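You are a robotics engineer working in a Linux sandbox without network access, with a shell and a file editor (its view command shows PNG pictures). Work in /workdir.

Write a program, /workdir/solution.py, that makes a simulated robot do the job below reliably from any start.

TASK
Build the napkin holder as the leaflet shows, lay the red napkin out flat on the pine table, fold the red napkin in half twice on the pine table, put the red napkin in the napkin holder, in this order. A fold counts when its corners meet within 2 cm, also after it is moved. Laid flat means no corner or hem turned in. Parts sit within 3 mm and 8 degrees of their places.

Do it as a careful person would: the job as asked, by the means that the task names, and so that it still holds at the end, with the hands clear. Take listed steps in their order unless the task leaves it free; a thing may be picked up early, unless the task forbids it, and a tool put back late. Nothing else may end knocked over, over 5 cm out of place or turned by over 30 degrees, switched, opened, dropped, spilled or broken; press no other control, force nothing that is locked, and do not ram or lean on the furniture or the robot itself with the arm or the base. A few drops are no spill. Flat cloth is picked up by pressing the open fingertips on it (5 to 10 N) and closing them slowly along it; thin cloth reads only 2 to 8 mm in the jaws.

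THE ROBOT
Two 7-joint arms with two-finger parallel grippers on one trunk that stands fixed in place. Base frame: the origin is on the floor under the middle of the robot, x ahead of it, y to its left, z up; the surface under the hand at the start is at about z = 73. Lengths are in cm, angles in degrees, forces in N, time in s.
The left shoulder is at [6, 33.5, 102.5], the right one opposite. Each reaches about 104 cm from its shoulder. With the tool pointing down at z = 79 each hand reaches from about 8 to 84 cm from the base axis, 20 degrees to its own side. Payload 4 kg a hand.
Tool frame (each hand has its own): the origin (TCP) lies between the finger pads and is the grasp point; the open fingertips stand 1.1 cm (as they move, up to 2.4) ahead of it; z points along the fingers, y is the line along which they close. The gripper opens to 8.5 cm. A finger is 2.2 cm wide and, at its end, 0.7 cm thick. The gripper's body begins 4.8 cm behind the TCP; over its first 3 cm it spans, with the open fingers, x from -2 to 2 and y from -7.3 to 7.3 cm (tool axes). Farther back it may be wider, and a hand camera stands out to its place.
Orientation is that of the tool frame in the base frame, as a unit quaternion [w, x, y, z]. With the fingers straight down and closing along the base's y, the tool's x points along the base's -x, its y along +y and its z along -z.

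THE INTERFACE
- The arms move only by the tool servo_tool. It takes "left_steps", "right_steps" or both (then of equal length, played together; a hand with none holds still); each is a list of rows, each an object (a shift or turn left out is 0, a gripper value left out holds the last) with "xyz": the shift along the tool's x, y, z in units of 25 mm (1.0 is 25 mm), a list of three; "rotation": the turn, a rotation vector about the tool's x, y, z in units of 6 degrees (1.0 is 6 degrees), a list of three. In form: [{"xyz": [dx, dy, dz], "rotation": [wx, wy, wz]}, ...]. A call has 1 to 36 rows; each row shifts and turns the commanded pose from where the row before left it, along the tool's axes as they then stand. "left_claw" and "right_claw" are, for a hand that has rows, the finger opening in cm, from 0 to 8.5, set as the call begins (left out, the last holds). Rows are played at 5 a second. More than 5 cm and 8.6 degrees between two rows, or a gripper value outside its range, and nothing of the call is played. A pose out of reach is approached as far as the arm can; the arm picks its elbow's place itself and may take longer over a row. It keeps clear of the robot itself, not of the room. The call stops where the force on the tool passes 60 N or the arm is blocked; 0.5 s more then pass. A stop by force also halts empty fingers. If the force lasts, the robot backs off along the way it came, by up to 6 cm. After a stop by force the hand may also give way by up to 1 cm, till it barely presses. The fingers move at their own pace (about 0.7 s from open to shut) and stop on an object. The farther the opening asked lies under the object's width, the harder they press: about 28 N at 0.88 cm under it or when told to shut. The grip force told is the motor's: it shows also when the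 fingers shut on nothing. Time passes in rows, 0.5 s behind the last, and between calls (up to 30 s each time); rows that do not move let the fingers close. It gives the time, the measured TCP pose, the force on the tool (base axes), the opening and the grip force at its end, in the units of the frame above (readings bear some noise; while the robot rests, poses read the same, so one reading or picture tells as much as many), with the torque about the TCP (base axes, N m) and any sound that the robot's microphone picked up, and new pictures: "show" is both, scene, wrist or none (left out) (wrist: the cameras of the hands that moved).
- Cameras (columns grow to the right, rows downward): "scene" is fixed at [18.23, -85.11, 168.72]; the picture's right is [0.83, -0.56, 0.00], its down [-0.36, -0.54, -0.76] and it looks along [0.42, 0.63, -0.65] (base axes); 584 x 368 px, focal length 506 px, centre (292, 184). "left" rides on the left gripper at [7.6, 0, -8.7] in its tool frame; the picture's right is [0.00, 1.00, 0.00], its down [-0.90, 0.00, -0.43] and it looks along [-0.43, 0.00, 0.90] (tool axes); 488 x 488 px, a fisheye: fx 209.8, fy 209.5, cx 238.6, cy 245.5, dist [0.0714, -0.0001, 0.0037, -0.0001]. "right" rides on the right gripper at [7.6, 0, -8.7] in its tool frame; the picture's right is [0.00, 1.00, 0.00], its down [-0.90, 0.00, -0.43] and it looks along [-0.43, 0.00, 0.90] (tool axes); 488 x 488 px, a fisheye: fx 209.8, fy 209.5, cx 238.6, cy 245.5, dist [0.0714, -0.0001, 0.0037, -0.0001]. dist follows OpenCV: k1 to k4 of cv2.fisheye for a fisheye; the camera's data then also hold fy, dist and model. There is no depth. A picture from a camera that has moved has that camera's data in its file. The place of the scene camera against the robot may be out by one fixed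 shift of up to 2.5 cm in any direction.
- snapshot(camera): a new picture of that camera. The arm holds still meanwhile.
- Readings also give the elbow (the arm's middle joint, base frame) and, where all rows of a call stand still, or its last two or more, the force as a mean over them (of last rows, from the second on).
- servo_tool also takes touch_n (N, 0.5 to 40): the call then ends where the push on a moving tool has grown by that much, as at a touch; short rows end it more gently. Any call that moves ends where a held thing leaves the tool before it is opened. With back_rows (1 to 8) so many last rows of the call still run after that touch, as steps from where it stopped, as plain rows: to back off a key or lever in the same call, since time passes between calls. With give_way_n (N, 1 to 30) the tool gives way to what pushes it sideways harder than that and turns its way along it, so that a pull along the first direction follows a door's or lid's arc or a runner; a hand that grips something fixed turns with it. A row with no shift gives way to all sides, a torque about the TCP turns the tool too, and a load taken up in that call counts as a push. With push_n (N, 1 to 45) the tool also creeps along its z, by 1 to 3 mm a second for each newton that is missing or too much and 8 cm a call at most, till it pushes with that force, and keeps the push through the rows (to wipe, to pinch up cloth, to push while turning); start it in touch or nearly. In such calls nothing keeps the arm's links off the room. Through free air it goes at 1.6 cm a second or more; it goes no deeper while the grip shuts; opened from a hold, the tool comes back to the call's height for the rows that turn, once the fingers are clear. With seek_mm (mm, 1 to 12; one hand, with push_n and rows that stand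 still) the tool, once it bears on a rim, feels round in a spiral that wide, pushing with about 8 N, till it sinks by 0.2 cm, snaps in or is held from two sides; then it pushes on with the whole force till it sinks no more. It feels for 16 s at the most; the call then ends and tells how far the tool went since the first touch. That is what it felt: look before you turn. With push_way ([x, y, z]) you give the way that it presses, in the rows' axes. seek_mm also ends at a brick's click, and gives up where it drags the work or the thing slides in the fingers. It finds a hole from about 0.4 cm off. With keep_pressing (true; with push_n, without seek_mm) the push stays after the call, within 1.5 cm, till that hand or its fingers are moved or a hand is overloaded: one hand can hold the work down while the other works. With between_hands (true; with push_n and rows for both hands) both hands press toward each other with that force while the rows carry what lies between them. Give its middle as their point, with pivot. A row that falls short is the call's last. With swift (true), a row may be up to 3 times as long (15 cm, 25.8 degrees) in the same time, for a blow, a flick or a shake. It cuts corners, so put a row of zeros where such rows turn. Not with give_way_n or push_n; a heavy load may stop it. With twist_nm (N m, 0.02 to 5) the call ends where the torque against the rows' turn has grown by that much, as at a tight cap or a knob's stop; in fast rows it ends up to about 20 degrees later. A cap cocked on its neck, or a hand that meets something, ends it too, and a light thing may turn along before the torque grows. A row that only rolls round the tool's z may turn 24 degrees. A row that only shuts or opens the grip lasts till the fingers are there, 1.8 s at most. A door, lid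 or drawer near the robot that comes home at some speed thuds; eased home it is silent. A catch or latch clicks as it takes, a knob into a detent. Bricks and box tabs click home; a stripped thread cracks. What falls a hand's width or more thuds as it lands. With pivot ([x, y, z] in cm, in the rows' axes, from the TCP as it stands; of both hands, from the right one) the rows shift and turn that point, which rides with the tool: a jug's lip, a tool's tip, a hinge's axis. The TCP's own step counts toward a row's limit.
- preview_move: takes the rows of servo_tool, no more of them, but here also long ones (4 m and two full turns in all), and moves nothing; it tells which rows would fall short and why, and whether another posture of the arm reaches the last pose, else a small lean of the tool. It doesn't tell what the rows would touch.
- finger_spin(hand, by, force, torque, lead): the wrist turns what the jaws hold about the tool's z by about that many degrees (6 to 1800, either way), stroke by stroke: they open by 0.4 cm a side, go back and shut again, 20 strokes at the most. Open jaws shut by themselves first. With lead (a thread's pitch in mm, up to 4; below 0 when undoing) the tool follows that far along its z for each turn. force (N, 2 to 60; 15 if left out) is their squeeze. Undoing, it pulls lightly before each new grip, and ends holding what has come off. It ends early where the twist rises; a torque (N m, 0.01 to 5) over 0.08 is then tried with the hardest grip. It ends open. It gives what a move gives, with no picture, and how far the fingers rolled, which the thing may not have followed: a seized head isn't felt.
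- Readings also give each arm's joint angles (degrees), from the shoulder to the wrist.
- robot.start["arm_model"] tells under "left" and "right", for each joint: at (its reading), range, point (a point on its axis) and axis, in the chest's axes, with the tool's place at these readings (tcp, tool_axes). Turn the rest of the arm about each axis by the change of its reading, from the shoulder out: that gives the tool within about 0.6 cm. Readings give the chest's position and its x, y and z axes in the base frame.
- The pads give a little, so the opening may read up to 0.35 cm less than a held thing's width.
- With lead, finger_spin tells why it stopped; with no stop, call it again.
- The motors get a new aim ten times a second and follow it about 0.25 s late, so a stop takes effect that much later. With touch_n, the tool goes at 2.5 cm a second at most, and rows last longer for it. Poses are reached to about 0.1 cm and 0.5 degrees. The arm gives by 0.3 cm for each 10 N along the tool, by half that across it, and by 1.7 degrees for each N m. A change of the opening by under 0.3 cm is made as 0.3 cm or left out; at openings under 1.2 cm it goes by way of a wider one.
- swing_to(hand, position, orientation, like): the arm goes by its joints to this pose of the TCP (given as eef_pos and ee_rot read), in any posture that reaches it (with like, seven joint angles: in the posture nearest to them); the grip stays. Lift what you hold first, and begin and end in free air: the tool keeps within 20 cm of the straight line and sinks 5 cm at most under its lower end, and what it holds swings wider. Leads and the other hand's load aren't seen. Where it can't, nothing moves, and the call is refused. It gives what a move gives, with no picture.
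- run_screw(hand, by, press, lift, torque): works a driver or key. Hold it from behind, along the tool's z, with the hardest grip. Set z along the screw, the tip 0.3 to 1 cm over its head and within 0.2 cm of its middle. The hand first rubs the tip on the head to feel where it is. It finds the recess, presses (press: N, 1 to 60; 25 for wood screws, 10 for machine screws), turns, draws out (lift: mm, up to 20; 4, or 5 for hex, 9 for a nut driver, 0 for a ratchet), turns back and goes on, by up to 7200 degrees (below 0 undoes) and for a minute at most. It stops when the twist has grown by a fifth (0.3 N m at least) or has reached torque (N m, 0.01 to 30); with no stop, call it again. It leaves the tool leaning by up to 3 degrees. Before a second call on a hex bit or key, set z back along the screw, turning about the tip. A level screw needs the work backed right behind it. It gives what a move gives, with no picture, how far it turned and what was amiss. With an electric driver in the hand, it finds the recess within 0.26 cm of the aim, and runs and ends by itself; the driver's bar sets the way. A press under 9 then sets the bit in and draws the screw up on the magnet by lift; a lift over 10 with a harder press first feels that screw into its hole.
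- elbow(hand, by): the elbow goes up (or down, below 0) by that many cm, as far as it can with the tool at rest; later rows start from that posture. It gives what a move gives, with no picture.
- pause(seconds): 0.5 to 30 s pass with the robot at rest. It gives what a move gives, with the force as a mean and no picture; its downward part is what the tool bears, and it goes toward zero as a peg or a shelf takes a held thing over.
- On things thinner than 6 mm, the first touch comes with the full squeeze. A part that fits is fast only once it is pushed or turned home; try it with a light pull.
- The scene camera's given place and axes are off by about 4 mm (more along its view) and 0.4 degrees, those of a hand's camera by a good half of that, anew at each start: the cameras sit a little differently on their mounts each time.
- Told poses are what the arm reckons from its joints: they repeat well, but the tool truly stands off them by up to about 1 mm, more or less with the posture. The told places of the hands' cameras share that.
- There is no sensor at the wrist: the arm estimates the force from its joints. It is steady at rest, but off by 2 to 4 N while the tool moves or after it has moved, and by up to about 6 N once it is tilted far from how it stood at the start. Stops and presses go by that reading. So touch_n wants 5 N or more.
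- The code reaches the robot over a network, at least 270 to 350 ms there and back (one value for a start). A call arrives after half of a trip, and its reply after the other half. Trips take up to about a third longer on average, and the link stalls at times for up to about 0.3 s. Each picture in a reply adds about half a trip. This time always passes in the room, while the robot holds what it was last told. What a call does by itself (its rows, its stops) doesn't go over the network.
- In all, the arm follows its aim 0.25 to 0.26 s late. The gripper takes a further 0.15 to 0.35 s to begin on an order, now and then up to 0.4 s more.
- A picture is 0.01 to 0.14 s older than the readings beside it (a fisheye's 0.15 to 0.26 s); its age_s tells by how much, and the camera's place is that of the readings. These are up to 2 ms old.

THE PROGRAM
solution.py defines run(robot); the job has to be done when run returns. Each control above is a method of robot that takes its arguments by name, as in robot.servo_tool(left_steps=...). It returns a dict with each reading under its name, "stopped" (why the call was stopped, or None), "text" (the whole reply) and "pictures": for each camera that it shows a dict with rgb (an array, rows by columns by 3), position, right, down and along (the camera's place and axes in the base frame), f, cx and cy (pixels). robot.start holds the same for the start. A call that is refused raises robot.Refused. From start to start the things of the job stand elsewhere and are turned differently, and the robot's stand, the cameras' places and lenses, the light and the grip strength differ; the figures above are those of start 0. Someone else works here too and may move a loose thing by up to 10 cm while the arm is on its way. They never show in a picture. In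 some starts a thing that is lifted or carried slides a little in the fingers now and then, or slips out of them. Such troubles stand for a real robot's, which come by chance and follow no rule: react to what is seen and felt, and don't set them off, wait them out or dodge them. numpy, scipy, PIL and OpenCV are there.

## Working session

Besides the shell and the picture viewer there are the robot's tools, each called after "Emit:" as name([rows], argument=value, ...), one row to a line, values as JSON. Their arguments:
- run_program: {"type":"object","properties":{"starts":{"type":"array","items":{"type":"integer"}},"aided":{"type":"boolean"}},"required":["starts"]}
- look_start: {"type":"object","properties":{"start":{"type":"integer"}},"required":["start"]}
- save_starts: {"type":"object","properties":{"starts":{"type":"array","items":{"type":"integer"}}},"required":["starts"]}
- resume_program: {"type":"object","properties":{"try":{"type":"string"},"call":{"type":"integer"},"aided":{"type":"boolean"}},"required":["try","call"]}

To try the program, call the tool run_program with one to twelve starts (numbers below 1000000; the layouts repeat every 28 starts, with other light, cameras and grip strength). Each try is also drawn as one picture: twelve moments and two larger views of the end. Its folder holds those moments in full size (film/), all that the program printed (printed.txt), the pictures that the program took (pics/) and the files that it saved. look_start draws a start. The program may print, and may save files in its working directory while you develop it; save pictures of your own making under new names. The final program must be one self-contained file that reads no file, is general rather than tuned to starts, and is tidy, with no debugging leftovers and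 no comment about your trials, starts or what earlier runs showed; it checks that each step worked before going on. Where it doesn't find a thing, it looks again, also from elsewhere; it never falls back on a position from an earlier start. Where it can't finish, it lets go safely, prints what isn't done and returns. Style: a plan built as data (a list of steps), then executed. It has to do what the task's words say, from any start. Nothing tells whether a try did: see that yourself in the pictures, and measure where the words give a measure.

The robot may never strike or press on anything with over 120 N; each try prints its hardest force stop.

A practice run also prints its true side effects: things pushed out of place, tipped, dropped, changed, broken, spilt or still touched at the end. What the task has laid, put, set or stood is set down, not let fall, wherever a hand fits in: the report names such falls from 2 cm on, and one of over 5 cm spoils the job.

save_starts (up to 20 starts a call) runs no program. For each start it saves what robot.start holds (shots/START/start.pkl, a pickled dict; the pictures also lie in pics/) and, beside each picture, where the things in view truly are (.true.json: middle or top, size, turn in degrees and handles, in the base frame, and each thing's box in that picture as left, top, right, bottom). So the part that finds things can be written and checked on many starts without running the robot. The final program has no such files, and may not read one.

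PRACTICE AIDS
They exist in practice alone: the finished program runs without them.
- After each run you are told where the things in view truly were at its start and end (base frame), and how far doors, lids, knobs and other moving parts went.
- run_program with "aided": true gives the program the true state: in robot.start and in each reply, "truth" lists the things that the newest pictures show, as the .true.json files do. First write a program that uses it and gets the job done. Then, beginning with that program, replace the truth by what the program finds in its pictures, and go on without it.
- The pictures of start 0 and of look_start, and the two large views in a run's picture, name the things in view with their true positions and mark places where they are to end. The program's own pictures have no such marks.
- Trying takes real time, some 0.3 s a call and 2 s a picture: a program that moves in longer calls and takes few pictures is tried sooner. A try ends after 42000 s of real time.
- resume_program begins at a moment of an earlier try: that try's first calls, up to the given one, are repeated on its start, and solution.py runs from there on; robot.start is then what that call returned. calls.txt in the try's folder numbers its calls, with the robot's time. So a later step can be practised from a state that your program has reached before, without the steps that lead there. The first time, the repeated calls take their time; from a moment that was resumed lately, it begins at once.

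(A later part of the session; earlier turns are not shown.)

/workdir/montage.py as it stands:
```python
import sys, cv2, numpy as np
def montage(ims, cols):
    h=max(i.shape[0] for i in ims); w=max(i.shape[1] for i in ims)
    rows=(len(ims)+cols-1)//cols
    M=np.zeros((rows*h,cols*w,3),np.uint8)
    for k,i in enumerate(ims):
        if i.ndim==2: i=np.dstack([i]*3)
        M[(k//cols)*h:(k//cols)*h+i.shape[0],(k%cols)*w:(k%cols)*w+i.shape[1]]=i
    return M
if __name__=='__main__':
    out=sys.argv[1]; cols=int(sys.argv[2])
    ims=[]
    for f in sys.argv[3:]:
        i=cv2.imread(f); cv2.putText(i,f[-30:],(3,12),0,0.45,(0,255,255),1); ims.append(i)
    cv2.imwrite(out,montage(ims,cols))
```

```bash
cd /workdir && cat src/g_build.py
```

```text
# ---------------------------------------------------------------- building the holder

LEAFLET_FOOT = 16.3
TABLE_FRONT = -40.5
CARRY_FOOT = 83.0
PLAIN_MATCH = 0.62


def sheet(frame, xs, ys, height):
    """Points, a centimetre apart, on a surface given in a holder's axes."""
    x, y = (values.ravel() for values in np.meshgrid(np.arange(xs[0], xs[1] + 1), np.arange(ys[0], ys[1] + 1)))
    return np.c_[x, y, height(x) + 0 * x] @ turn(UP, frame.yaw).T + at(frame.middle, 0)


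class Builder:
    """Finds the base and the loose parts with the right hand's camera and sets the parts in their sockets."""
    hand = "right"

    def __init__(self, rig):
        self.rig = rig
        self.holder = self.frame = self.lost_at = None
        self.loose, self.filled, self.mistaken, self.missed, self.last_grips = [], [], [], [], {}
        self.asides = itertools.cycle(((0, 0, 0), (-3, 2, -2), (-1, -3, 1)))

    def goal(self, socket, holder=None):
        shape, holder = FENCE if socket in SLOTS else TREE, holder or self.holder
        yaw = holder.yaw + (90 if socket == "back" else 0)
        return Part(shape, holder.socket(socket) - SOCKET_DEPTH * UP, turn(UP, yaw))

    def seated(self, holder=None):
        return [self.goal(socket, holder) for socket in self.filled]

    def others(self, part=None):
        return [other for other in self.loose if other is not part] + self.seated()

    def on_holder(self, part, margin=0.0):
        return np.abs(self.holder.local(part.middle)).max() < HOLDER_HALF + margin

    def supports(self, part):
        """The levels on which a part may rest where it is."""
        if any(norm((part.foot - self.holder.socket(name))[:2]) < 1.2 for name in (*SLOTS, *HOLES)):
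            return HOLDER_TOP - SOCKET_DEPTH, HOLDER_TOP
        return SUPPORTS[2:] if self.on_holder(part, 0.5) else SUPPORTS[:2]

    # ---- looking

    def refit(self, views, holder, held=(), **options):
        """The base's refined place and how well it fits, leaving out what parts hide of it."""
        parts = [*self.loose, *self.seated(holder), *held]
        return fit_holder([hide(view, parts) if parts else view for view in views], holder, self.filled, **options)

    def find_holder(self, hand=hand):
        """Finds the base; the first time with each hand, opposite views of it also correct that camera's mount."""
        calibrate, side = not self.rig.mounts[hand].any(), 1 if hand == "left" else -1
        for spot in ((63, 12 * side - 4), (63, -8 * side - 4), (50, 26 * side - 4), (75, -10), (45, -5)):
            first = self.rig.look_down(hand, at(spot, 107))
            holder, share = self.refit([first], search_holder(first, spot, 26, self.filled))
            if share < 0.35:
                continue
            out = bearing(hand, holder.middle)
            stands = ((0, 5, 90), (-2, -4, -90)) if calibrate else ((-10, 4, 0),)
            views = [self.rig.look_down(hand, holder.point(x, y * side, 100), out + yaw * side) for x, y, yaw in stands]
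            holder, share = self.refit([first, *views], holder, calibrate=calibrate)
            dbg('find holder', round(share, 2), np.round(first.mount, 2), np.round(holder.middle, 2))
            if share > 0.45:
                self.rig.mounts[hand] = first.mount
                self.holder, self.frame = holder, self.frame or holder
                return
        raise Trouble("the holder's base isn't to be seen")

    def aim(self, socket, grip, spin):
        """Looks past the held part at its socket. Refines the base's place and gives the grip as seen, or None."""
        goal = self.goal(socket).spun(spin)
        p, R = grip.tool(goal)
        way = [(self.rig.place(self.hand) + 1.2 * UP, R)]
        way += [(p - 3.2 * toward(split_attitude(R)[0]) + 2 * UP, R)] if goal.shape is TREE else []
        self.rig.follow({self.hand: way}, step=1.2)
        view = self.rig.view(self.hand)
        held = grip.part(goal.shape, *view.tool)
        holder, share = self.refit([view], self.holder, [held], judged=[socket] if goal.shape is TREE else EDGE_NAMES)
        dbg('holder', np.round(np.r_[holder.middle - self.holder.middle, holder.yaw - self.holder.yaw], 2), round(share, 2))
        if share < 0.45:
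            return None
        if goal.shape is TREE:
            seen = fit_part([view], held, (), [np.r_[held.axes[:, 0], 0, 0, 0]], (4.0, 2.0, 1.0))
            held = seen if seen.match > 0.3 and norm(seen.foot - held.foot) < 0.7 else held
        self.holder = holder
        return Grip.of(held, *view.tool, grip.width)

    def table_only(self, view):
        pixels = np.stack(np.indices(view.clear.shape)[::-1], -1)
        spots = self.frame.local(view.on_level(pixels, TABLE_Z))
        view.clear[(spots[..., 0] > LEAFLET_FOOT) & (np.abs(spots[..., 1] + 9) < 24) | (spots[..., 0] < TABLE_FRONT)] = 0
        return view

    def survey(self, shape):
        """Looks for all loose parts, from other and other places till one of this shape is plainly among them."""
        grid = Grid(self.frame.point(-10, -18), 40, 0.4)
        spots = self.frame.local(grid.points(0))
        allowed = (spots[..., 0] > TABLE_FRONT) & (spots[..., 0] < LEAFLET_FOOT + 1)
        rounds = [((6, -20), (-4, -34), (-16, -16)), ((-12, -6), (4, 4), (-18, 10)),
                  ((-26, -22), (-26, -42), (-8, -50)), ((8, -34), (8, -48), (-6, -26))]
        if self.lost_at is not None:
            rounds.insert(0, self.frame.local(self.lost_at) + ((2, -8), (-12, -4), (-3, 8)))
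        self.lost_at, best, aside = None, (-np.inf, []), next(self.asides)
        for places in rounds:
            views = [self.rig.look_down(self.hand, self.frame.point(*place, 102) + aside, claw=WIDE) for place in places]
            self.loose = []
            holder, share = self.refit(views, search_holder(views[0], self.holder.middle, 12, self.filled))
            self.holder = holder if share > 0.5 else self.holder
            views = [self.table_only(view) for view in views]
            for kind, sockets in ((TREE, HOLES), (FENCE, SLOTS)):
                wanted = len(set(sockets) - set(self.filled))
                parts = find_parts(views, kind, grid, allowed, self.others()) if wanted else []
                for part in parts:
                    part.match -= 0.1 * sum(norm(part.middle - spot) < 2 for spot in self.mistaken)
                self.loose += sorted(parts, key=lambda part: -part.match)[:wanted]
            dbg('survey', *[cmp(part, SPY.truth) for part in self.loose] if SPY.truth else [round(part.match, 2) for part in self.loose])
            match = max((part.match for part in self.loose if part.shape is shape), default=0.0)
            best = max(best, (match, self.loose), key=lambda found: found[0])
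            if match > PLAIN_MATCH:
                break
        self.loose = best[1]
        if not any(part.shape is shape for part in self.loose):
            raise Trouble(f"no loose {shape.name} is to be seen")

    def two_views(self, p, R):
        """Pictures from beside and from behind a tool pose, where the hand then stays."""
        behind = p - 8 * R[:, 2] - 2 * R[:, 0]
        behind[2] = max(behind[2], 85.5)
        beside = min((behind + 9 * side * R[:, 1] for side in (-1, 1)), key=lambda q: stretch(self.hand, q, R))
        views = []
        for spot in (at(beside, behind[2]), behind):
            self.rig.travel(self.hand, spot, R, height=86.0, claw=WIDE)
            views.append(self.table_only(self.rig.view(self.hand)))
        return views

    def recognise(self, views, expected):
        """The part as these pictures show it, or None. A poor match counts where it bears out a plain earlier one."""
        part = settle(views, expected, self.others(), self.supports(expected))
        dbg('close', cmp(part, SPY.truth) if SPY.truth else part.match)
        if part.match < PLAIN_MATCH and expected.match > 0.72:
            same = fit_part(views, expected, self.others(), LEVEL_WAYS, (2.0, 1.0))
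            if same.match > max(0.35, part.match - 0.06) and norm(same.foot - expected.foot) < 0.7:
                dbg('same', cmp(same, SPY.truth) if SPY.truth else same.match)
                return same
        return like(part, expected) if part.match > part.shape.least + 0.07 else None

    def stands_in(self, views, socket):
        """Whether the pictures show a part upright in the socket."""
        goal = self.goal(socket)
        others = [other for other in self.others() if norm(other.foot - goal.foot) > 1]
        level = fit_part(views, goal, others, LEVEL_WAYS, (2.0, 1.0))
        free = fit_part(views, level, others, blurs=(2.0, 1.0))
        dbg('stands', socket, np.round(level.foot - goal.foot, 2), round(level.match, 2), round(free.tilt), round(free.match, 2))
        tipped = free.tilt > 9 and free.match > level.match + goal.shape.doubt
        return norm(level.foot - goal.foot) < 0.7 and level.match > (0.3 if goal.shape is FENCE else 0.6) and not tipped

    # ---- choosing how to hold a part

    def obstacles(self, part=None):
        """Points on the other parts, the base, the board under it and the leaflet behind it."""
        return np.concatenate([other.points(other.shape.corners) for other in self.others(part)] + [
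            sheet(self.holder, (-13, 13), (-13, 13), lambda x: HOLDER_TOP),
            sheet(self.frame, (-15, 15), (-31, 14), lambda x: SUPPORTS[1]),
            sheet(self.frame, (17, 35), (-31, 13), lambda x: TABLE_Z + 1.37 * (x - LEAFLET_FOOT))])

    def best_pick(self, part, grip, opening, obstacles, spins=(0,), most_tilt=0, hand=hand):
        """The easiest of the ways to have the hand on a part with this grip, or None if none is in reach."""
        obstacles = obstacles[np.linalg.norm(obstacles - part.middle, axis=1) < 25]
        picks = []
        for spin in spins:
            for tilt in sorted(range(-most_tilt, most_tilt + 1), key=abs):
                pick = Pick(part, grip, opening, spin, tilt)
                p, R = pick.tool(part)
                if reachable(hand, p + 2 * UP, R):
                    room = min(gripper_gaps((obstacles - p - lift * UP) @ R, gripper_boxes(opening)).min(initial=9)
                               for lift in (0, 1.5, 3))
                    roll = abs(wrap(split_attitude(R)[0] - bearing(hand, p)))
                    missed = sum(norm((p - place)[:2]) < 1.2 for place in self.missed)
                    pick.cost = abs(tilt) / 2 + roll / 90 + 30 * max(0.15 - room, 0) - min(room, 1.5) + missed
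                    picks.append(pick)
                    break
        return cheapest(picks)

    def plan_fit(self, parts, socket):
        """How to take one of these upright parts, and how the hand then stands at the socket."""
        goal, plans = self.goal(socket), []
        spins, may_tilt = ((0, 180), 1) if goal.shape is FENCE else (range(0, 360, 15), 0)
        for lean in (0, 10, 20, 30, 40):
            grip = upright_grip(goal.shape, lean)
            end = self.best_pick(goal, grip, grip.width + 1.2, self.obstacles(), spins, 12 * may_tilt)
            for part, more in itertools.product(parts if end else (), (2.4, 1.4)):
                pick = self.best_pick(part, grip, grip.width + more, self.obstacles(part), spins, 24 * may_tilt)
                if pick:
                    plans.append((pick.cost + 2 * end.cost + (lean / 20) ** 2 / 2 - more / 2, pick, end))
        if not plans:
            raise Trouble(f"no {goal.shape.name} can be brought to the {socket} socket")
        return min(plans, key=lambda plan: plan[0])[1:]

    # ---- handling

    def take(self, pick):
        """Looks closely, grips the part and lifts it. Gives the grip, or None if the part isn't in the hand."""
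        rig, hand, expected = self.rig, self.hand, pick.part
        views = self.two_views(*pick.tool(expected))
        self.loose.remove(expected)
        part = self.recognise(views, expected)
        if part is None:
            self.mistaken.append(expected.middle)
            self.loose = []
            return None
        if norm(part.middle - expected.middle) > 1.5 or norm(rotation_vector(part.axes @ expected.axes.T)) > 20:
            self.loose.append(part)
            return None
        p, R = pick.tool(part)
        rig.move(hand, drawn_in(hand, p + 3.6 * UP, R), R, claw=pick.opening, step=1.5)
        flat = part.shape is FENCE and part.tilt > 45
        rig.follow({hand: [(p + 2 * UP, R), (p, R)]}, step=0.6, touch_n=8)
        p = self.feel_ground(p, R, pick) if flat else p
        if norm(rig.place(hand) - p) < 0.4:
            rig.stay([hand], 5, claw=(pick.grip.width - 1.2) * flat)
        if pick.grip.holds(rig.opening(hand)):
            here, now = rig.pose(hand)
            grip = Grip(pick.grip.point + (here - p) @ now * (1, 0, 1) @ pick.grip.axes.T, pick.grip.axes,
                        rig.opening(hand))
            rig.follow({hand: [(here + 2 * UP, now), (drawn_in(hand, here + 6 * UP, now), now)]}, step=2)
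            if grip.holds(rig.opening(hand)):
                self.missed = []
                return grip
        self.missed.append(p)
        self.lose(hand, pick.opening)
        return None

    def feel_ground(self, p, R, pick):
        """Feels for the surface beside a flat part, and goes to where the fingers shut just clear of it."""
        rig, hand = self.rig, self.hand
        if rig.place(hand)[2] < p[2] + 0.3:
            rig.move(hand, p + 0.3 * UP, R)
            rig.move(hand, p - 1.9 * UP, R, step=0.25, touch_n=7)
        p = at(p, min(rig.place(hand)[2] + fingertip(pick.grip.width) - fingertip(pick.opening) + 0.05, p[2] + 1.3))
        rig.move(hand, p, R)
        return p

    def lose(self, hand, opening):
        """Opens a hand that has lost its part, and has the parts looked for from there."""
        self.loose, self.lost_at = [], self.rig.place(hand)
        self.let_go(hand, opening)

    def let_go(self, hand, opening):
        self.rig.stay([hand], 4, claw=min(opening, WIDE))
        p, R = self.rig.pose(hand)
        clear = p - 2.5 * R[:, 2] + UP
        self.rig.follow({hand: [(drawn_in(hand, clear, R), R), (drawn_in(hand, clear + 4 * UP, R), R)]}, step=2)

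    def bring_down(self, hand, grip, p, R, high=True):
        """Carries the held part to a pose till it bears on something; tells whether it is still held."""
        if high:
            self.rig.travel(hand, p + 4.5 * UP, R, height=p[2] + CARRY_FOOT - HOLDER_TOP)
        else:
            self.rig.travel(hand, p + 1.5 * UP, R, height=p[2] + 1.5)
        if grip.holds(self.rig.opening(hand)):
            self.rig.follow({hand: [(p + 0.9 * UP, R), (p + 0.45 * UP, R), (p + 0.1 * UP, R)]}, step=0.6, touch_n=8)
        return grip.holds(self.rig.opening(hand))

    def level(self, grip, socket, spin, high):
        """Undoes any slide in the fingers: on the base beside its socket, a fence is pressed flat, a tree gripped anew."""
        rig, hand, goal = self.rig, self.hand, self.goal(socket)
        inward = unit(self.holder.point(0, 0, goal.foot[2]) - goal.foot) * (6.0 if goal.shape is FENCE else 3.6)
        p, R = grip.tool(goal.spun(spin).moved(inward + SOCKET_DEPTH * UP))
        if not self.bring_down(hand, grip, p, R, high):
            return None
        if goal.shape is TREE:
            rig.stay([hand], 3, claw=grip.width + 1.2)
            rig.move(hand, p, R, step=0.4)
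            rig.stay([hand], 4, claw=0)
            return grip if grip.holds(rig.opening(hand)) else None
        rig.stay([hand], 4, push_n=12, push_way=downward(R))
        rise = rig.place(hand)[2] - p[2]
        dbg('level rise', round(rise, 2))
        if not grip.holds(rig.opening(hand)):
            return None
        return Grip(grip.point + UP * np.clip(rise, -0.6, 1.2), grip.axes, grip.width)

    def insert(self, grip, socket, end):
        """Sets the held part into its socket and lets go; tells whether it went all the way down."""
        rig, hand, high = self.rig, self.hand, True
        for offset in (0.0, 0.0, -0.3, 0.3):
            width, grip = grip.width, self.level(grip, socket, end.spin, high)
            if grip is None:
                self.lose(hand, width + 1.2)
                return False
            seen = self.aim(socket, grip, end.spin)
            if high := seen is None:
                self.find_holder()
                continue
            goal = self.goal(socket).spun(end.spin)
            goal = goal.moved(offset * goal.axes[:, 0])
            way = min((edge_first(goal, seen, side, abs(end.tilt)) for side in (-1, 1)),
                      key=lambda way: stretch(hand, *way[0]))
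            # Where the arm is too short to right the part, the part draws the base nearer.
            drawn = drawn_in(hand, *way[-1]) - way[-1][0]
            way = [(drawn_in(hand, p, R), R) for p, R in way]
            rig.follow({hand: [(way[0][0] + 0.7 * UP, way[0][1]), way[0]]}, step=1.5)
            stopped = rig.follow({hand: way[1:]}, step=0.4, swivel=4, touch_n=15)
            if not stopped:
                rig.stay([hand], 3, push_n=8, push_way=downward(way[-1][1]))
            dbg('inserted', 'drawn', round(norm(drawn), 1), np.round(rig.place(hand) - way[-1][0], 2), stopped)
            home = not stopped and abs(rig.place(hand)[2] - way[-1][0][2]) < 0.25
            self.holder = Holder(self.holder.middle + drawn[:2] * home, self.holder.yaw)
            if home or not grip.holds(rig.opening(hand)):
                (self.let_go if home else self.lose)(hand, width + 1.2)
                return home
            rig.shift(hand, 1.5 * UP, step=0.5)
        self.set_down(hand, grip, end.part.shape)
        return False

    def set_down(self, hand, grip, shape, poses=None):
        """Puts the held part on the base's free middle, upright unless other poses are given."""
        spots = [self.holder.point(x, y) for x, y in ((0, 0), (-4, 4), (-4, -4), (-8, 0))]
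        poses = poses or [Part(shape, spot, np.eye(3)) for spot in spots]
        spins = range(0, 360, 15) if poses[0].tilt < 45 else (0,)
        pick = cheapest(self.best_pick(pose, grip, grip.width + 1.5, self.obstacles(), spins, hand=hand) for pose in poses)
        if pick is None:
            raise Trouble(f"there is no place in reach to set the {shape.name} down")
        p, R = pick.tool(pick.part)
        if self.bring_down(hand, grip, p, R):
            self.rig.stay([hand], 4, push_n=8, push_way=downward(R))
            self.loose.append(replace(pick.part.spun(pick.spin), match=1.0))
            self.let_go(hand, grip.width + 2.5)
        else:
            self.lose(hand, grip.width + 2.5)

    def draw_nearer(self, part):
        """Sets the shut fingertips on a lying part that can't be gripped where it is, and draws it toward the arm."""
        rig, hand, out, self.missed = self.rig, self.hand, bearing(self.hand, part.middle), []
        spot = part.points((0, 0, 1.8)) if part.shape is FENCE else part.points((0, 0, 2.2)) + 2.2 * toward(out)
        poses = [(touching(spot, R, 0.0, spot[2]), R) for R in (attitude(out, lean, out) for lean in range(0, 50, 5))]
        poses = [(p, R) for p, R in poses if reachable(hand, p + 2 * UP, R)]
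        if not poses:
            raise Trouble(f"a lying {part.shape.name} is out of reach")
        p, R = poses[0]
        pressing = {"push_n": 5.0, "push_way": downward(R)} if part.shape is FENCE else {}
        rig.travel(hand, p + 4 * UP, R, claw=0.0)
        rig.move(hand, p, R, step=0.4, touch_n=6)
        rig.shift(hand, -7 * toward(out), step=0.5, **pressing or {"touch_n": 8})
        self.lose(hand, 0.0)

    def stand_tree(self, part):
        """Takes a lying tree from its tip's side and stands it up, or first lays it so that this can be done."""
        def pick_of(tree, lean, facing=0):
            return self.best_pick(tree, lying_tree_grip(tree, lean, facing), 5.6, self.obstacles(part))

        pick = cheapest(pick_of(part, lean) for lean in (0, -20, -35) if part.tilt + lean < 72)
        directly = pick is not None and pick.cost < 3
        if not directly:
            pick = cheapest(pick_of(part, lean, facing) for lean in (-15, 0, 15, 30) for facing in (0, 180))
        if pick is None or len(self.missed) > 2:
            self.draw_nearer(part)
            return
        dbg('stand tree', directly, pick.cost)
        grip = self.take(pick)
        if grip is not None:
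            laid = [resting(TREE, 104, yaw, self.holder.point(-5, 0), HOLDER_TOP) for yaw in range(0, 360, 15)]
            laid = [like(tree, part.moved(0, UP * heading(tree.axes[:, 2]) - UP * heading(part.axes[:, 2])))
                    for tree in laid if (again := pick_of(tree, -35)) and again.cost < 1]
            self.set_down(self.hand, grip, TREE, None if directly else laid)

    def stand_fence(self, part):
        """Lifts a lying fence by its edges and hands it to the other hand, which stands it up."""
        rig, giver, taker = self.rig, self.hand, OTHER[self.hand]
        picks = []
        for end, facing, lean, opening in itertools.product((1, -1), (1, -1), (0, 10, -10, 20, -20), (6.0, 5.2)):
            pick = self.best_pick(part, lying_fence_grip(part, end, facing, lean), opening, self.obstacles(part))
            if pick and self.meeting(pick.grip):
                pick.cost += abs(lean) / 10 + self.meeting(pick.grip)[0] - opening / 2
                picks.append(pick)
        if not picks or len(self.missed) > 2:
            self.draw_nearer(part)
            return
        grip = self.take(cheapest(picks))
        if grip is None:
            return
        _, fence, second = self.meeting(grip) or self.meeting(cheapest(picks).grip)
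        p, R = second.tool(fence)
        rig.travel(giver, *grip.tool(fence), height=90)
        fence = grip.part(FENCE, *rig.pose(giver))
        p, R = second.tool(fence)
        rig.travel(taker, p - 8 * R[:, 2], R, height=96, claw=3.0)
        stopped = rig.move(taker, p, R, step=0.6, touch_n=8)
        if not stopped and grip.holds(rig.opening(giver)):
            rig.stay([taker], 5, claw=0)
        if second.holds(rig.opening(taker)):
            rig.stay([giver], 4, claw=6.5)
            here, now = rig.pose(giver)
            rig.follow({giver: [(here - 8 * now[:, 2], now), PARK[giver]]})
            self.set_down(taker, second, FENCE)
            rig.park(taker)
            return
        self.let_go(taker, 3.0)
        rig.park(taker)
        self.set_down(giver, grip, FENCE, [resting(FENCE, tilt, yaw, self.holder.middle, HOLDER_TOP)
                                           for tilt in (97 * np.sign(-grip.axes[1, 2]),) for yaw in range(0, 360, 15)])

    def meeting(self, grip):
        """The cost and the fence's pose at which the hands can best meet on it, and the second hand's grip."""
        first = upright_grip(FENCE, 30, along=-1.6)
        spin = turn(UP, 0 if grip.point[0] > 0 else 180)
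        second = Grip(spin @ first.point, spin @ first.axes, first.width)
        meetings = []
        for yaw, roll in itertools.product(range(0, 360, 20), (-75, -60, -45, 45, 60, 75)):
            fence = Part(FENCE, self.holder.point(-6, 0, 88) * (1, 0.5, 1), turn(UP, yaw) @ turn((1, 0, 0), roll))
            tools = {self.hand: grip.tool(fence), OTHER[self.hand]: second.tool(fence)}
            apart = wrist_of(*tools["left"])[1] - wrist_of(*tools["right"])[1]
            if apart > 20 and all(reachable(hand, p, R, 68) and R[2, 2] < -0.2 and R[2, 0] > -0.4
                                  for hand, (p, R) in tools.items()):
                rolls = [abs(wrap(split_attitude(R)[0] - bearing(hand, p))) for hand, (p, R) in tools.items()]
                meetings.append((max(rolls) / 60 - apart / 20, fence, second))
        return min(meetings, key=lambda meeting: meeting[0], default=None)

    def fill(self, socket):
        """Sets a part in the socket, looking for the parts anew whenever something goes amiss."""
        shape = self.goal(socket).shape
        for _ in range(12):
            if socket in self.filled:
                break
            self.rig.unwind(self.hand, 50)
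            if not any(part.shape is shape for part in self.loose):
                self.survey(shape)
            parts = [part for part in self.loose if part.shape is shape]
            parts = [part for part in parts if part.match > PLAIN_MATCH] or parts
            nearest = sorted(filter(self.on_holder, parts), key=lambda part: norm(part.middle - self.goal(socket).middle))
            parts = nearest[:1] or parts
            upright = [part for part in parts if part.tilt < 45]
            if not upright:
                (self.stand_fence if shape is FENCE else self.stand_tree)(parts[0])
                continue
            pick, end = self.plan_fit(upright, socket)
            dbg(socket, 'lean', round(norm(split_attitude(pick.grip.axes)[1])), round(pick.opening, 1), pick.spin, pick.tilt, end.spin, end.tilt)
            grip = self.take(pick)
            if grip is None:
                continue
            if self.insert(grip, socket, end):
                self.last_grips[socket] = grip, end.spin
                self.inspect(socket)
        return socket in self.filled

    def inspect(self, socket, again=True):
        """Looks closely at a socket and notes whether its part stands in it."""
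        grip, spin = self.last_grips[socket]
        views = self.two_views(*grip.tool(self.goal(socket).spun(spin)))
        self.filled = [other for other in self.filled if other != socket]
        holder, share = self.refit(views, self.holder, [self.goal(socket)])
        dbg('inspect', round(share, 2))
        if share < 0.3 and again:
            self.find_holder()
            return self.inspect(socket, again=False)
        self.holder = holder
        if self.stands_in(views, socket):
            self.filled, self.mistaken = self.filled + [socket], []
        else:
            self.loose, self.lost_at = [], self.holder.socket(socket)

    def begin(self):
        """Finds the bare base with either hand's camera."""
        for hand in HANDS:
            self.rig.park(OTHER[hand])
            self.find_holder(hand)
        return True

    def is_complete(self):
        """Looks whether all parts still stand in their sockets."""
        self.rig.park(OTHER[self.hand])
        self.find_holder()
        views = [self.rig.look_down(self.hand, self.holder.point(-6, y, 96), claw=WIDE) for y in (5, -5)]
        for socket in [socket for socket in self.filled if not self.stands_in(views, socket)]:
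            self.inspect(socket)
        self.rig.park(self.hand)
        return len(self.filled) == len(SLOTS) + len(HOLES)


def cheapest(picks):
    return min(filter(None, picks), key=lambda pick: pick.cost, default=None)
```

```bash
cd /workdir && cat src/a_base.py src/b_rig.py src/f_grips.py src/k_plan.py
```

```text
"""Builds the napkin holder, lays the red napkin flat, folds it twice and puts it in the holder.

Lengths are in cm and angles in degrees; places are in the robot's base frame.
"""
import copy
import itertools
from dataclasses import dataclass, replace
from functools import cached_property, partial

import cv2
import numpy as np
from scipy import ndimage, optimize
from scipy.spatial.transform import Rotation

TABLE_Z = 73.0
HANDS = ("left", "right")
OTHER = {"left": "right", "right": "left"}
SHOULDER = {"left": np.array([6.0, 33.5, 102.5]), "right": np.array([6.0, -33.5, 102.5])}
UPPER_ARM, FOREARM, WRIST_TO_TCP = 42.1, 31.4, 31.0
WRIST_REACH = 72.3
WIDE = 8.5
UP = np.array([0.0, 0.0, 1.0])
DOWN = np.diag([-1.0, 1.0, -1.0])


class Trouble(Exception):
    """A step can't be finished."""


# ---------------------------------------------------------------- geometry

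def unit(v):
    v = np.asarray(v, float)
    return v / max(np.linalg.norm(v), 1e-9)


def norm(v):
    return float(np.linalg.norm(v))


def heading(v):
    return float(np.degrees(np.arctan2(v[1], v[0])))


def toward(angle):
    """The level unit vector with that heading."""
    return np.array([np.cos(np.radians(angle)), np.sin(np.radians(angle)), 0.0])


def wrap(angle, period=360.0):
    return (angle + period / 2) % period - period / 2


def at(xy, z):
    return np.array([xy[0], xy[1], z], float)


def block(x, y, z):
    return np.array(list(itertools.product(x, y, z)), float)


def turn(axis, angle):
    return Rotation.from_rotvec(unit(axis) * np.radians(angle)).as_matrix()


def rotation(vector):
    """The rotation matrix of a rotation vector in degrees."""
    return Rotation.from_rotvec(np.radians(vector)).as_matrix()


def rotation_vector(R):
    return np.degrees(Rotation.from_matrix(R).as_rotvec())


def attitude(yaw, lean=0.0, lean_heading=0.0):
    """Tool axes: fingers down, camera toward `yaw`, then the fingers swung out toward `lean_heading`."""
    return turn(toward(lean_heading - 90), lean) @ turn(UP, yaw + 180) @ DOWN


def split_attitude(R):
    """The yaw and the lean (a level rotation vector) that `attitude` would build R from."""
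    axis = np.cross(-UP, R[:, 2])
    lean = unit(axis) * np.degrees(np.arctan2(norm(axis), -R[2, 2]))
    return heading((rotation(-lean) @ R)[:, 0]), lean


def wrist_of(p, R):
    return np.asarray(p) - WRIST_TO_TCP * R[:, 2]


def stretch(hand, p, R):
    """How far the wrist is from the shoulder at this tool pose."""
    return norm(wrist_of(p, R) - SHOULDER[hand])


def bearing(hand, p):
    return heading(np.asarray(p)[:2] - SHOULDER[hand][:2])


def wrist_bend(hand, p, R):
    """The angle between the forearm and the fingers, with the elbow up."""
    reach = stretch(hand, p, R)
    out = (wrist_of(p, R) - SHOULDER[hand]) / reach
    along = min((reach ** 2 + FOREARM ** 2 - UPPER_ARM ** 2) / (2 * reach), FOREARM)
    forearm = along * out - np.sqrt(max(FOREARM ** 2 - along ** 2, 0)) * unit(UP - out[2] * out)
    return float(np.degrees(np.arccos(np.clip(unit(forearm) @ R[:, 2], -1, 1))))


def reachable(hand, p, R, reach=WRIST_REACH):
    roll = wrap(split_attitude(R)[0] - bearing(hand, wrist_of(p, R)))
    return 30 < stretch(hand, p, R) <= reach and abs(roll) < 150 and wrist_bend(hand, p, R) < 112


def drawn_in(hand, p, R):
    """The point itself or, if the arm is too short for it, the nearest one at its height toward the shoulder."""
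    p = np.array(p, float)
    while stretch(hand, p, R) > WRIST_REACH + 0.5 and norm((wrist_of(p, R) - SHOULDER[hand])[:2]) > 1:
        p -= 0.2 * toward(bearing(hand, wrist_of(p, R)))
    return p


def fingertip(opening):
    """How far ahead of the TCP the fingertips stand."""
    return float(np.sqrt(5.69 ** 2 - (opening / 2 - 0.54) ** 2) - 3.21)


def touching(xy, R, opening, z=TABLE_Z):
    """The TCP's place at which the lowest edge of the fingertips touches a level at this point."""
    low = fingertip(opening) * R[:, 2] - 1.1 * np.clip(R[2, 0] / 0.15, -1, 1) * R[:, 0]
    tips = block((-1.1, 1.1), (-opening / 2 - 0.7, opening / 2 + 0.7), [fingertip(opening)]) @ R.T
    return at(np.asarray(xy)[:2] - low[:2], z - tips[:, 2].min())


def downward(R):
    return (-UP @ R).tolist()


def gripper_boxes(opening):
    """Fingertip, pad, link, knuckles, body and camera as boxes (low and high corner) on the tool's +y side."""
    inner, tip = opening / 2, fingertip(opening)
    return np.array([[(-1.1, inner, tip - 3.9), (1.1, inner + 0.8, tip)],
                     [(-1.1, inner, tip - 3.9), (1.1, inner + 1.3, tip - 2.0)],
                     [(-1.4, inner, tip - 7.0), (1.4, inner + 2.7, tip - 3.9)],
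                     [(-2.0, -7.3, -7.8), (2.0, 7.3, -4.5)],
                     [(-4.5, -4.5, -32.0), (4.5, 4.5, -7.8)],
                     [(3.0, -3.0, -14.0), (10.0, 3.0, -7.0)]])


def gripper_gaps(points, boxes):
    """The distance of points (in the tool's axes) from the gripper; negative inside it."""
    points = np.stack([points[..., 0], np.abs(points[..., 1]), points[..., 2]], -1)[..., None, :]
    return np.maximum(boxes[:, 0] - points, points - boxes[:, 1]).max(-1).min(-1)


# ---------------------------------------------------------------- the arms

PARK = {"left": (np.array([45.0, 45.0, 102.0]), attitude(10, 10, 10)),
        "right": (np.array([48.0, -35.0, 100.0]), attitude(0, 10, 0))}
ELBOW_UP = (0, 15, 0, 95, 0, 60)


class Rig:
    """Absolute moves and pictures on top of the robot's relative rows."""

    def __init__(self, robot):
        self.robot = robot
        self.reading = robot.start
        self.mounts = {hand: np.zeros(6) for hand in HANDS}
        self.cameras = {}
        for hand in HANDS:
            (p, R), (origin, axes) = self.pose(hand), told_pose(robot.start["pictures"][hand])
            self.cameras[hand] = (origin - p) @ R, R.T @ axes

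    def call(self, control, **arguments):
        reply = getattr(self.robot, control)(**arguments)
        if "left_eef_pos" in reply:
            self.reading = reply
        return reply

    def pose(self, hand):
        w, x, y, z = self.reading[hand + "_ee_rot"]
        return np.array(self.reading[hand + "_eef_pos"], float), Rotation.from_quat([x, y, z, w]).as_matrix()

    def place(self, hand):
        return self.pose(hand)[0]

    def opening(self, hand):
        return self.reading[hand + "_width"]

    def force(self, hand):
        return np.array(self.reading[hand + "_contact_force"], float)

    def joints(self, hand):
        return np.array(self.reading[hand + "_joint angles"], float)

    def _wound_yaw(self, hand):
        """The present yaw, with the whole turns that keep the last joint's stop out of any yaw change."""
        p, R = self.pose(hand)
        roll = self.joints(hand)[6] * (-1 if hand == "left" else 1)
        guess = bearing(hand, wrist_of(p, R)) + roll
        return guess + wrap(split_attitude(R)[0] - guess)

    def paths(self, ways, step, swivel):
        """Row-by-row poses through each hand's waypoints; the hands pass their waypoints together."""
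        keys = {}
        for hand, way in ways.items():
            p, R = self.pose(hand)
            keys[hand] = [np.r_[p, self._wound_yaw(hand), split_attitude(R)[1]]]
            for p, goal in way:
                R = R if goal is None else goal
                yaw, lean = split_attitude(R)
                last, middle = keys[hand][-1][3], bearing(hand, wrist_of(p, R))
                near = abs(wrap(yaw - last)) < 40
                keys[hand].append(np.r_[p, last + wrap(yaw - last) if near else middle + wrap(yaw - middle), lean])
        poses = {hand: [self.pose(hand)] for hand in ways}
        for k in range(len(next(iter(ways.values())))):
            legs = {hand: keys[hand][k + 1] - keys[hand][k] for hand in ways}
            count = int(max(max(norm(d[:3]) / step, (abs(d[3]) + norm(d[4:])) / swivel) for d in legs.values())) + 1
            for hand, i in itertools.product(ways, range(1, count + 1)):
                key = keys[hand][k] + legs[hand] * i / count
                poses[hand].append((key[:3], rotation(key[4:]) @ attitude(key[3])))
        return poses

    @staticmethod
    def rows(poses):
        return [{"xyz": (R0.T @ (p1 - p0) / 2.5).tolist(), "rotation": (rotation_vector(R0.T @ R1) / 6).tolist()}
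                for (p0, R0), (p1, R1) in zip(poses, poses[1:])]

    def follow(self, ways, step=4.0, swivel=8.0, claws=None, **options):
        """Moves the hands through their waypoints (place, attitude or None); tells why it stopped, if it did."""
        poses = self.paths(ways, step, swivel)
        rows = {hand: self.rows(poses[hand]) for hand in ways}
        claws = {hand + "_claw": float(width) for hand, width in (claws or {}).items()}
        for first in range(0, len(next(iter(rows.values()))), 36):
            steps = {hand + "_steps": part[first:first + 36] for hand, part in rows.items()}
            stopped = self.call("servo_tool", **steps, **claws, **options)["stopped"]
            if stopped:
                return stopped
        if not any(self.off(hand, poses[hand][-1]) for hand in ways) or "push_n" in options:
            return None
        return "fell short"

    def off(self, hand, pose):
        p, R = self.pose(hand)
        return norm(p - pose[0]) > 1.0 or norm(rotation_vector(R.T @ pose[1])) > 4

    def move(self, hand, p, R=None, claw=None, **options):
        return self.follow({hand: [(np.asarray(p, float), R)]}, claws=None if claw is None else {hand: claw}, **options)

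    def shift(self, hand, by, **options):
        return self.move(hand, self.place(hand) + by, **options)

    def stay(self, hands, count=1, claw=None, **options):
        """Rows that stand still, for the fingers to move or the tool to press."""
        for hand in hands:
            options[hand + "_steps"] = [{"xyz": [0, 0, 0]}] * count
            if claw is not None:
                options[hand + "_claw"] = float(claw)
        return self.call("servo_tool", **options)["stopped"]

    def over(self, hand, p, R, height):
        """Waypoints that go up, across with the TCP at `height` at least, and down to a pose."""
        here, now = self.pose(hand)
        way = [(drawn_in(hand, at(here, height), now), now)] if here[2] < height - 1 else []
        way += [(drawn_in(hand, at(p, height), R), R)] if p[2] < height - 1 else []
        return way + [(drawn_in(hand, p, R), R)]

    def travel(self, hand, p, R, height=88.0, claw=None):
        return self.follow({hand: self.over(hand, p, R, height)}, claws=None if claw is None else {hand: claw})

    def park(self, hand):
        if self.off(hand, PARK[hand]):
            self.travel(hand, *PARK[hand], height=95)

    def put_down_all(self):
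        """Lowers whatever the hands hold till it bears on something, lets go and draws them back."""
        holding = [hand for hand in HANDS if self.reading[hand + "_grip_force"] > 2 and self.opening(hand) > 0.1]
        if holding:
            self.follow({hand: [(at(self.place(hand), TABLE_Z + 2.5), None)] for hand in holding}, step=0.5, touch_n=7)
        for hand in holding:
            self.stay([hand], 4, claw=min(self.opening(hand) + 3, WIDE))
        for hand in HANDS:
            self.park(hand)

    def swing(self, hand, p, R, posture):
        """Takes the arm to a pose in free air, with its first six joints as near to these angles as they can be."""
        x, y, z, w = Rotation.from_matrix(R).as_quat()
        roll = wrap(split_attitude(R)[0] - bearing(hand, wrist_of(p, R))) * (-1 if hand == "left" else 1)
        for _ in range(3):
            try:
                self.call("swing_to", hand=hand, position=p.tolist(), orientation=[w, x, y, z], like=[*posture, roll])
                return
            except self.robot.Refused as e:
                dbg('swing refused', str(e)[:150])
                self.shift(hand, 6 * UP + 4 * unit(p - self.place(hand)))
        self.travel(hand, p, R)

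    def unwind(self, hand, limit):
        """Gives the arm its elbow-up posture again, if one of its rolling joints has drifted beyond the limit."""
        joints = self.joints(hand)
        if min(joints[1], joints[5]) < -5 or np.abs(joints[[0, 2, 4]]).max() > limit:
            self.park(hand)
            self.swing(hand, *PARK[hand], ELBOW_UP)

    def view(self, hand):
        """A picture from the hand's camera, taken at rest."""
        picture = self.call("snapshot", camera=hand)["pictures"][hand]
        origin, axes = told_pose(picture)
        R = axes @ self.cameras[hand][1].T
        return View(picture, (origin - R @ self.cameras[hand][0], R), self.opening(hand), self.mounts[hand])

    def look_down(self, hand, camera, yaw=None, lean=15.0, claw=None):
        """Takes a picture with the camera at this place, or as near to it as the arm goes."""
        self.unwind(hand, 90)
        out = bearing(hand, camera)
        R = attitude(out if yaw is None else yaw, lean, out)
        self.travel(hand, camera - R @ self.cameras[hand][0], R, claw=claw)
        return self.view(hand)


# ---------------------------------------------------------------- grips on the parts

@dataclass
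class Grip:
    """How a part is held: the TCP and the tool's axes in the part's own axes, and the width it has there."""
    point: np.ndarray
    axes: np.ndarray
    width: float

    @classmethod
    def of(cls, part, p, R, width):
        return cls((p - part.foot) @ part.axes, part.axes.T @ R, width)

    def tool(self, part):
        return part.points(self.point), part.axes @ self.axes

    def part(self, shape, p, R):
        axes = R @ self.axes.T
        return Part(shape, p - axes @ self.point, axes)

    def holds(self, opening):
        return self.width - 0.45 < opening < self.width + 0.3


@dataclass
class Pick:
    """A part, and how the hand is to come to it."""
    part: Part
    grip: Grip
    opening: float
    spin: float = 0.0
    tilt: float = 0.0
    cost: float = 0.0

    def tool(self, part):
        return self.grip.tool(tilted(part.spun(self.spin), self.tilt))


def tilted(part, angle):
    """The part tipped about the x axis through its foot."""
    return Part(part.shape, part.foot, part.axes @ turn((1, 0, 0), angle))


def like(part, other):
    """The same part, its own axes turned as nearly like the other's as its symmetry allows."""
    turns = (0, 180) if part.shape is FENCE else range(360)
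    return max((part.spun(angle) for angle in turns), key=lambda spun: spun.axes[:, 0] @ other.axes[:, 0])


def pads_on(contact, frame, lean, drop, width):
    """The tool pose whose pads, closing along the frame's y, cover a point and end `drop` below it."""
    R, (cos, sin, _) = frame @ attitude(0, lean, 0), np.abs(toward(lean))
    side = min(1.1, 1.15 * drop / (cos + sin)) if drop > 1 else 1.1
    overlap = (drop - side * sin) / cos
    return contact + np.sign(lean) * (1.1 - side) * R[:, 0] - (fingertip(width) - overlap) * R[:, 2], R


def upright_grip(shape, lean, along=0.5):
    """From above: across a fence's pickets, or on a tree's lowest tier."""
    contact, drop, width = ((along, 0, 2.9), 1.55, 0.7) if shape is FENCE else ((0, 0, 2.25), 1.15, 3.2)
    return Grip(*pads_on(np.array(contact), np.eye(3), lean, drop, width), width)


def lying_tree_grip(part, lean, facing=0):
    """On the lowest tier, the camera toward the tip unless `facing` turns it round."""
    frame = turn(UP, heading(part.axes[:, 2]) + facing)
    return Grip.of(part, *pads_on(part.points((0, 0, 2.25)), frame, lean, 1.25, 3.2), 3.2)


def lying_fence_grip(part, end, facing, lean):
    """Near one end, between the foot and the pickets' tips."""
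    up, along = part.axes[:, 1] * np.sign(part.axes[2, 1]), part.axes[:, 0] * facing
    frame = np.column_stack([along, np.cross(up, along), up])
    return Grip.of(part, *pads_on(part.points((3.6 * end, 0, 2.1)), frame, lean, 0.2, 4.2), 4.2)


def edge_first(goal, grip, side, wanted_tilt):
    """Tool poses that dip a part's edge into its socket, slide it to the wall and set it upright there.

    For an arm at its full reach the part keeps as much of `wanted_tilt` as the socket allows at each depth.
    """
    long = goal.shape is FENCE
    corner = np.array([5.0, side * 0.7, 0]) if long else np.array([0, side * 1.2, 0])
    stages = ((-0.35, -0.35, -0.8, 15, 2.5), (-0.35, -0.3, 0.22, 15, 2.5), (0.12, -0.3, 0.28, 15, 2.5),
              (0.12, -0.25, 0.28, 15, 0), (0.05, 0.1, 0.3 + wanted_tilt / 50, 15, 0),
              (0, 0.15, 0.55 + wanted_tilt / 50, max(6, wanted_tilt - 2), 0), (0, 0.1, SOCKET_DEPTH, min(wanted_tilt, 4), 0))
    way = []
    for x, y, depth, tilt, pitch in stages:
        axes = goal.axes @ turn((1, 0, 0), -side * tilt) @ turn((0, 1, 0), pitch * long)
        spot = goal.points(corner + (x * long, side * y, SOCKET_DEPTH - depth))
        way.append(grip.tool(Part(goal.shape, spot - axes @ corner, axes)))
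    return way


# ---------------------------------------------------------------- the plan

@dataclass
class Step:
    """`act` does the step and tells whether it worked; if not, the plan goes on from `back` steps before it."""
    name: str
    act: callable
    back: int = 0
    tries: int = 2


def make_plan(builder, folder):
    fences = [Step(f"set a fence in the {slot} slot", partial(builder.fill, slot)) for slot in SLOTS]
    trees = [Step(f"set a tree in the {hole} hole", partial(builder.fill, hole)) for hole in HOLES]
    return [Step("find the holder's base", builder.begin),
            *fences,
            *trees,
            Step("see that the holder is complete", builder.is_complete, back=len(fences + trees), tries=3),
            Step("lay the napkin out flat", folder.lay_flat, tries=3),
            Step("fold the napkin in half", folder.fold_once, back=1, tries=10),
            Step("fold the napkin in half again", folder.fold_again, back=2, tries=5),
            Step("put the napkin in the holder", folder.put_in_holder, back=3, tries=3),
            Step("see that the holder is still complete", builder.is_complete)]


def execute(plan, rig):
    """Works through the plan; gives the steps that aren't done."""
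    index = 0
    while index < len(plan):
        step = plan[index]
        dbg('STEP', step.name)
        try:
            done = step.act()
        except (Trouble, rig.robot.Refused) as trouble:
            print(f"{step.name}: {trouble}")
            rig.put_down_all()
            done = False
        step.tries -= not done
        if not step.tries:
            break
        index += 1 if done else -step.back
    return plan[index:]


def run(robot):
    rig = Rig(robot)
    builder = Builder(rig)
    undone = execute(make_plan(builder, Folder(rig, builder)), rig)
    rig.put_down_all()
    print("Not done: " + "; ".join(step.name for step in undone) if undone else "All steps are done.")
```

```bash
cd /workdir && cat dev/off.py dev/sum.py dev/build.py
```

```text
# offline helpers
exec(open('/workdir/dev/dv.py').read())
import sys; sys.path.insert(0,'/workdir')
from montage import montage
def load(run,n):
    d=sorted(glob.glob(f'/workdir/runs/*{run}'))[-1]
    return pickle.load(open(f'{d}/pic_{n:03d}.pkl','rb'))
def named(t,name): return [x for x in t if name in x['name'] and 'centre' in x and 'leaflet' not in x['name']]
def bgr(a): return np.clip(a,0,255).astype(np.uint8)[...,::-1].copy()
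STARTS=[2,5,6,7,8,13,16,20,22,25,26,27]

CAM=np.array([[0,1,0],[-0.903,0,-0.43],[-0.43,0,0.903]]).T
def mkview(pic,opening=8.5,mount=np.zeros(6)):
    told=np.column_stack([pic[k] for k in ("right","down","along")]); R=told@CAM.T
    return View(pic,pic.get('tool',(np.array(pic['position'])-R@[7.6,0,-8.7],R)),pic.get('opening',opening),mount)
def centre(p): return p.points([0,0,2.1 if p.shape is FENCE else 3.2])
def cmp(p,t):
    ts=named(t,p.shape.name); b=min(ts,key=lambda x:norm(centre(p)-x['centre']))
    dy=wrap(heading(p.axes[:,0])-b['yaw'],180) if p.shape is FENCE else 0
    return f"{np.round(centre(p)-b['centre'],1).tolist()} y{dy:.0f} t{p.tilt:.0f}/{b['tilt']} m{p.match:.2f}"
def overlay(v,parts):
    im=cv2.resize(bgr(v.rgb),None,fx=2,fy=2)
    for p in parts:
        s=cv2.resize(silhouette(v,p,np.zeros(2,int),np.array([488,488])),None,fx=2,fy=2)
        cs,_=cv2.findContours((s>0.5).astype(np.uint8),cv2.RETR_LIST,cv2.CHAIN_APPROX_NONE); cv2.drawContours(im,cs,-1,(255,0,255),1)
    return im
import sys,glob,re
for d in sorted(glob.glob(f'/workdir/runs/{sys.argv[1]}*')):
    L=open(d+'/log.txt').read().split('\n'); o=[]; look=''; steps=[l for l in L if 'STEP' in l]
    for l in L:
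        if '>> look' in l: look=l
        if l.endswith('STEP fold the napkin in half'):
            m=re.search(r'look \d+ (\S+) top (\S+) err (\[[^\]]*\])',look); o.append(f'flat {m.group(1)} z{m.group(2)} e{max(eval(m.group(3)))}' if m else 'flat?')
        if '>> F1' in l:
            v=[[float(x) for x in p.split()[-3:]] for p in l.split(' top')[0].split('|')]; o.append('F1 %.1f'%max(sum(x*x for x in p)**.5 for p in v))
        if '>> F2' in l or '>> END' in l:
            m=re.search(r'max (\S+)',l); o.append(l.split()[1]+' '+(m.group(1) if m else '?'))
    print(d[-4:],'spreads',sum('>> band' in l for l in L),'pinch',sum('>> pinched' in l for l in L),'surv',sum('>> survey' in l for l in L),'ins',sum('>> inserted' in l for l in L),'slip',sum('left the tool' in l for l in L),'arm',sum('meet the other' in l for l in L),'steps',len(steps),'|',*o)
import glob,re,ast,collections,sys
s=''.join(open(f).read() for f in sorted(glob.glob('/workdir/src/*.py')))
s='\n'.join(l for l in s.split('\n') if not l.strip().startswith('dbg')).replace('Refused as e:','Refused:')
tree=ast.parse(s); words=collections.Counter(re.findall(r'\w+',s))
names=[n.name for n in ast.walk(tree) if isinstance(n,(ast.FunctionDef,ast.ClassDef))]+[n.id for n in ast.walk(tree) if isinstance(n,ast.Name) and isinstance(n.ctx,ast.Store)]
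print('unused',[n for n in names if words[n]<2],'long',[i+1 for i,l in enumerate(s.split('\n')) if len(l)>125],len(s.split('\n')),'lines')
assert not re.search(r'dbg|SPY|FREE\b',s)
open('/workdir/dev/final.py','w').write(s)
```

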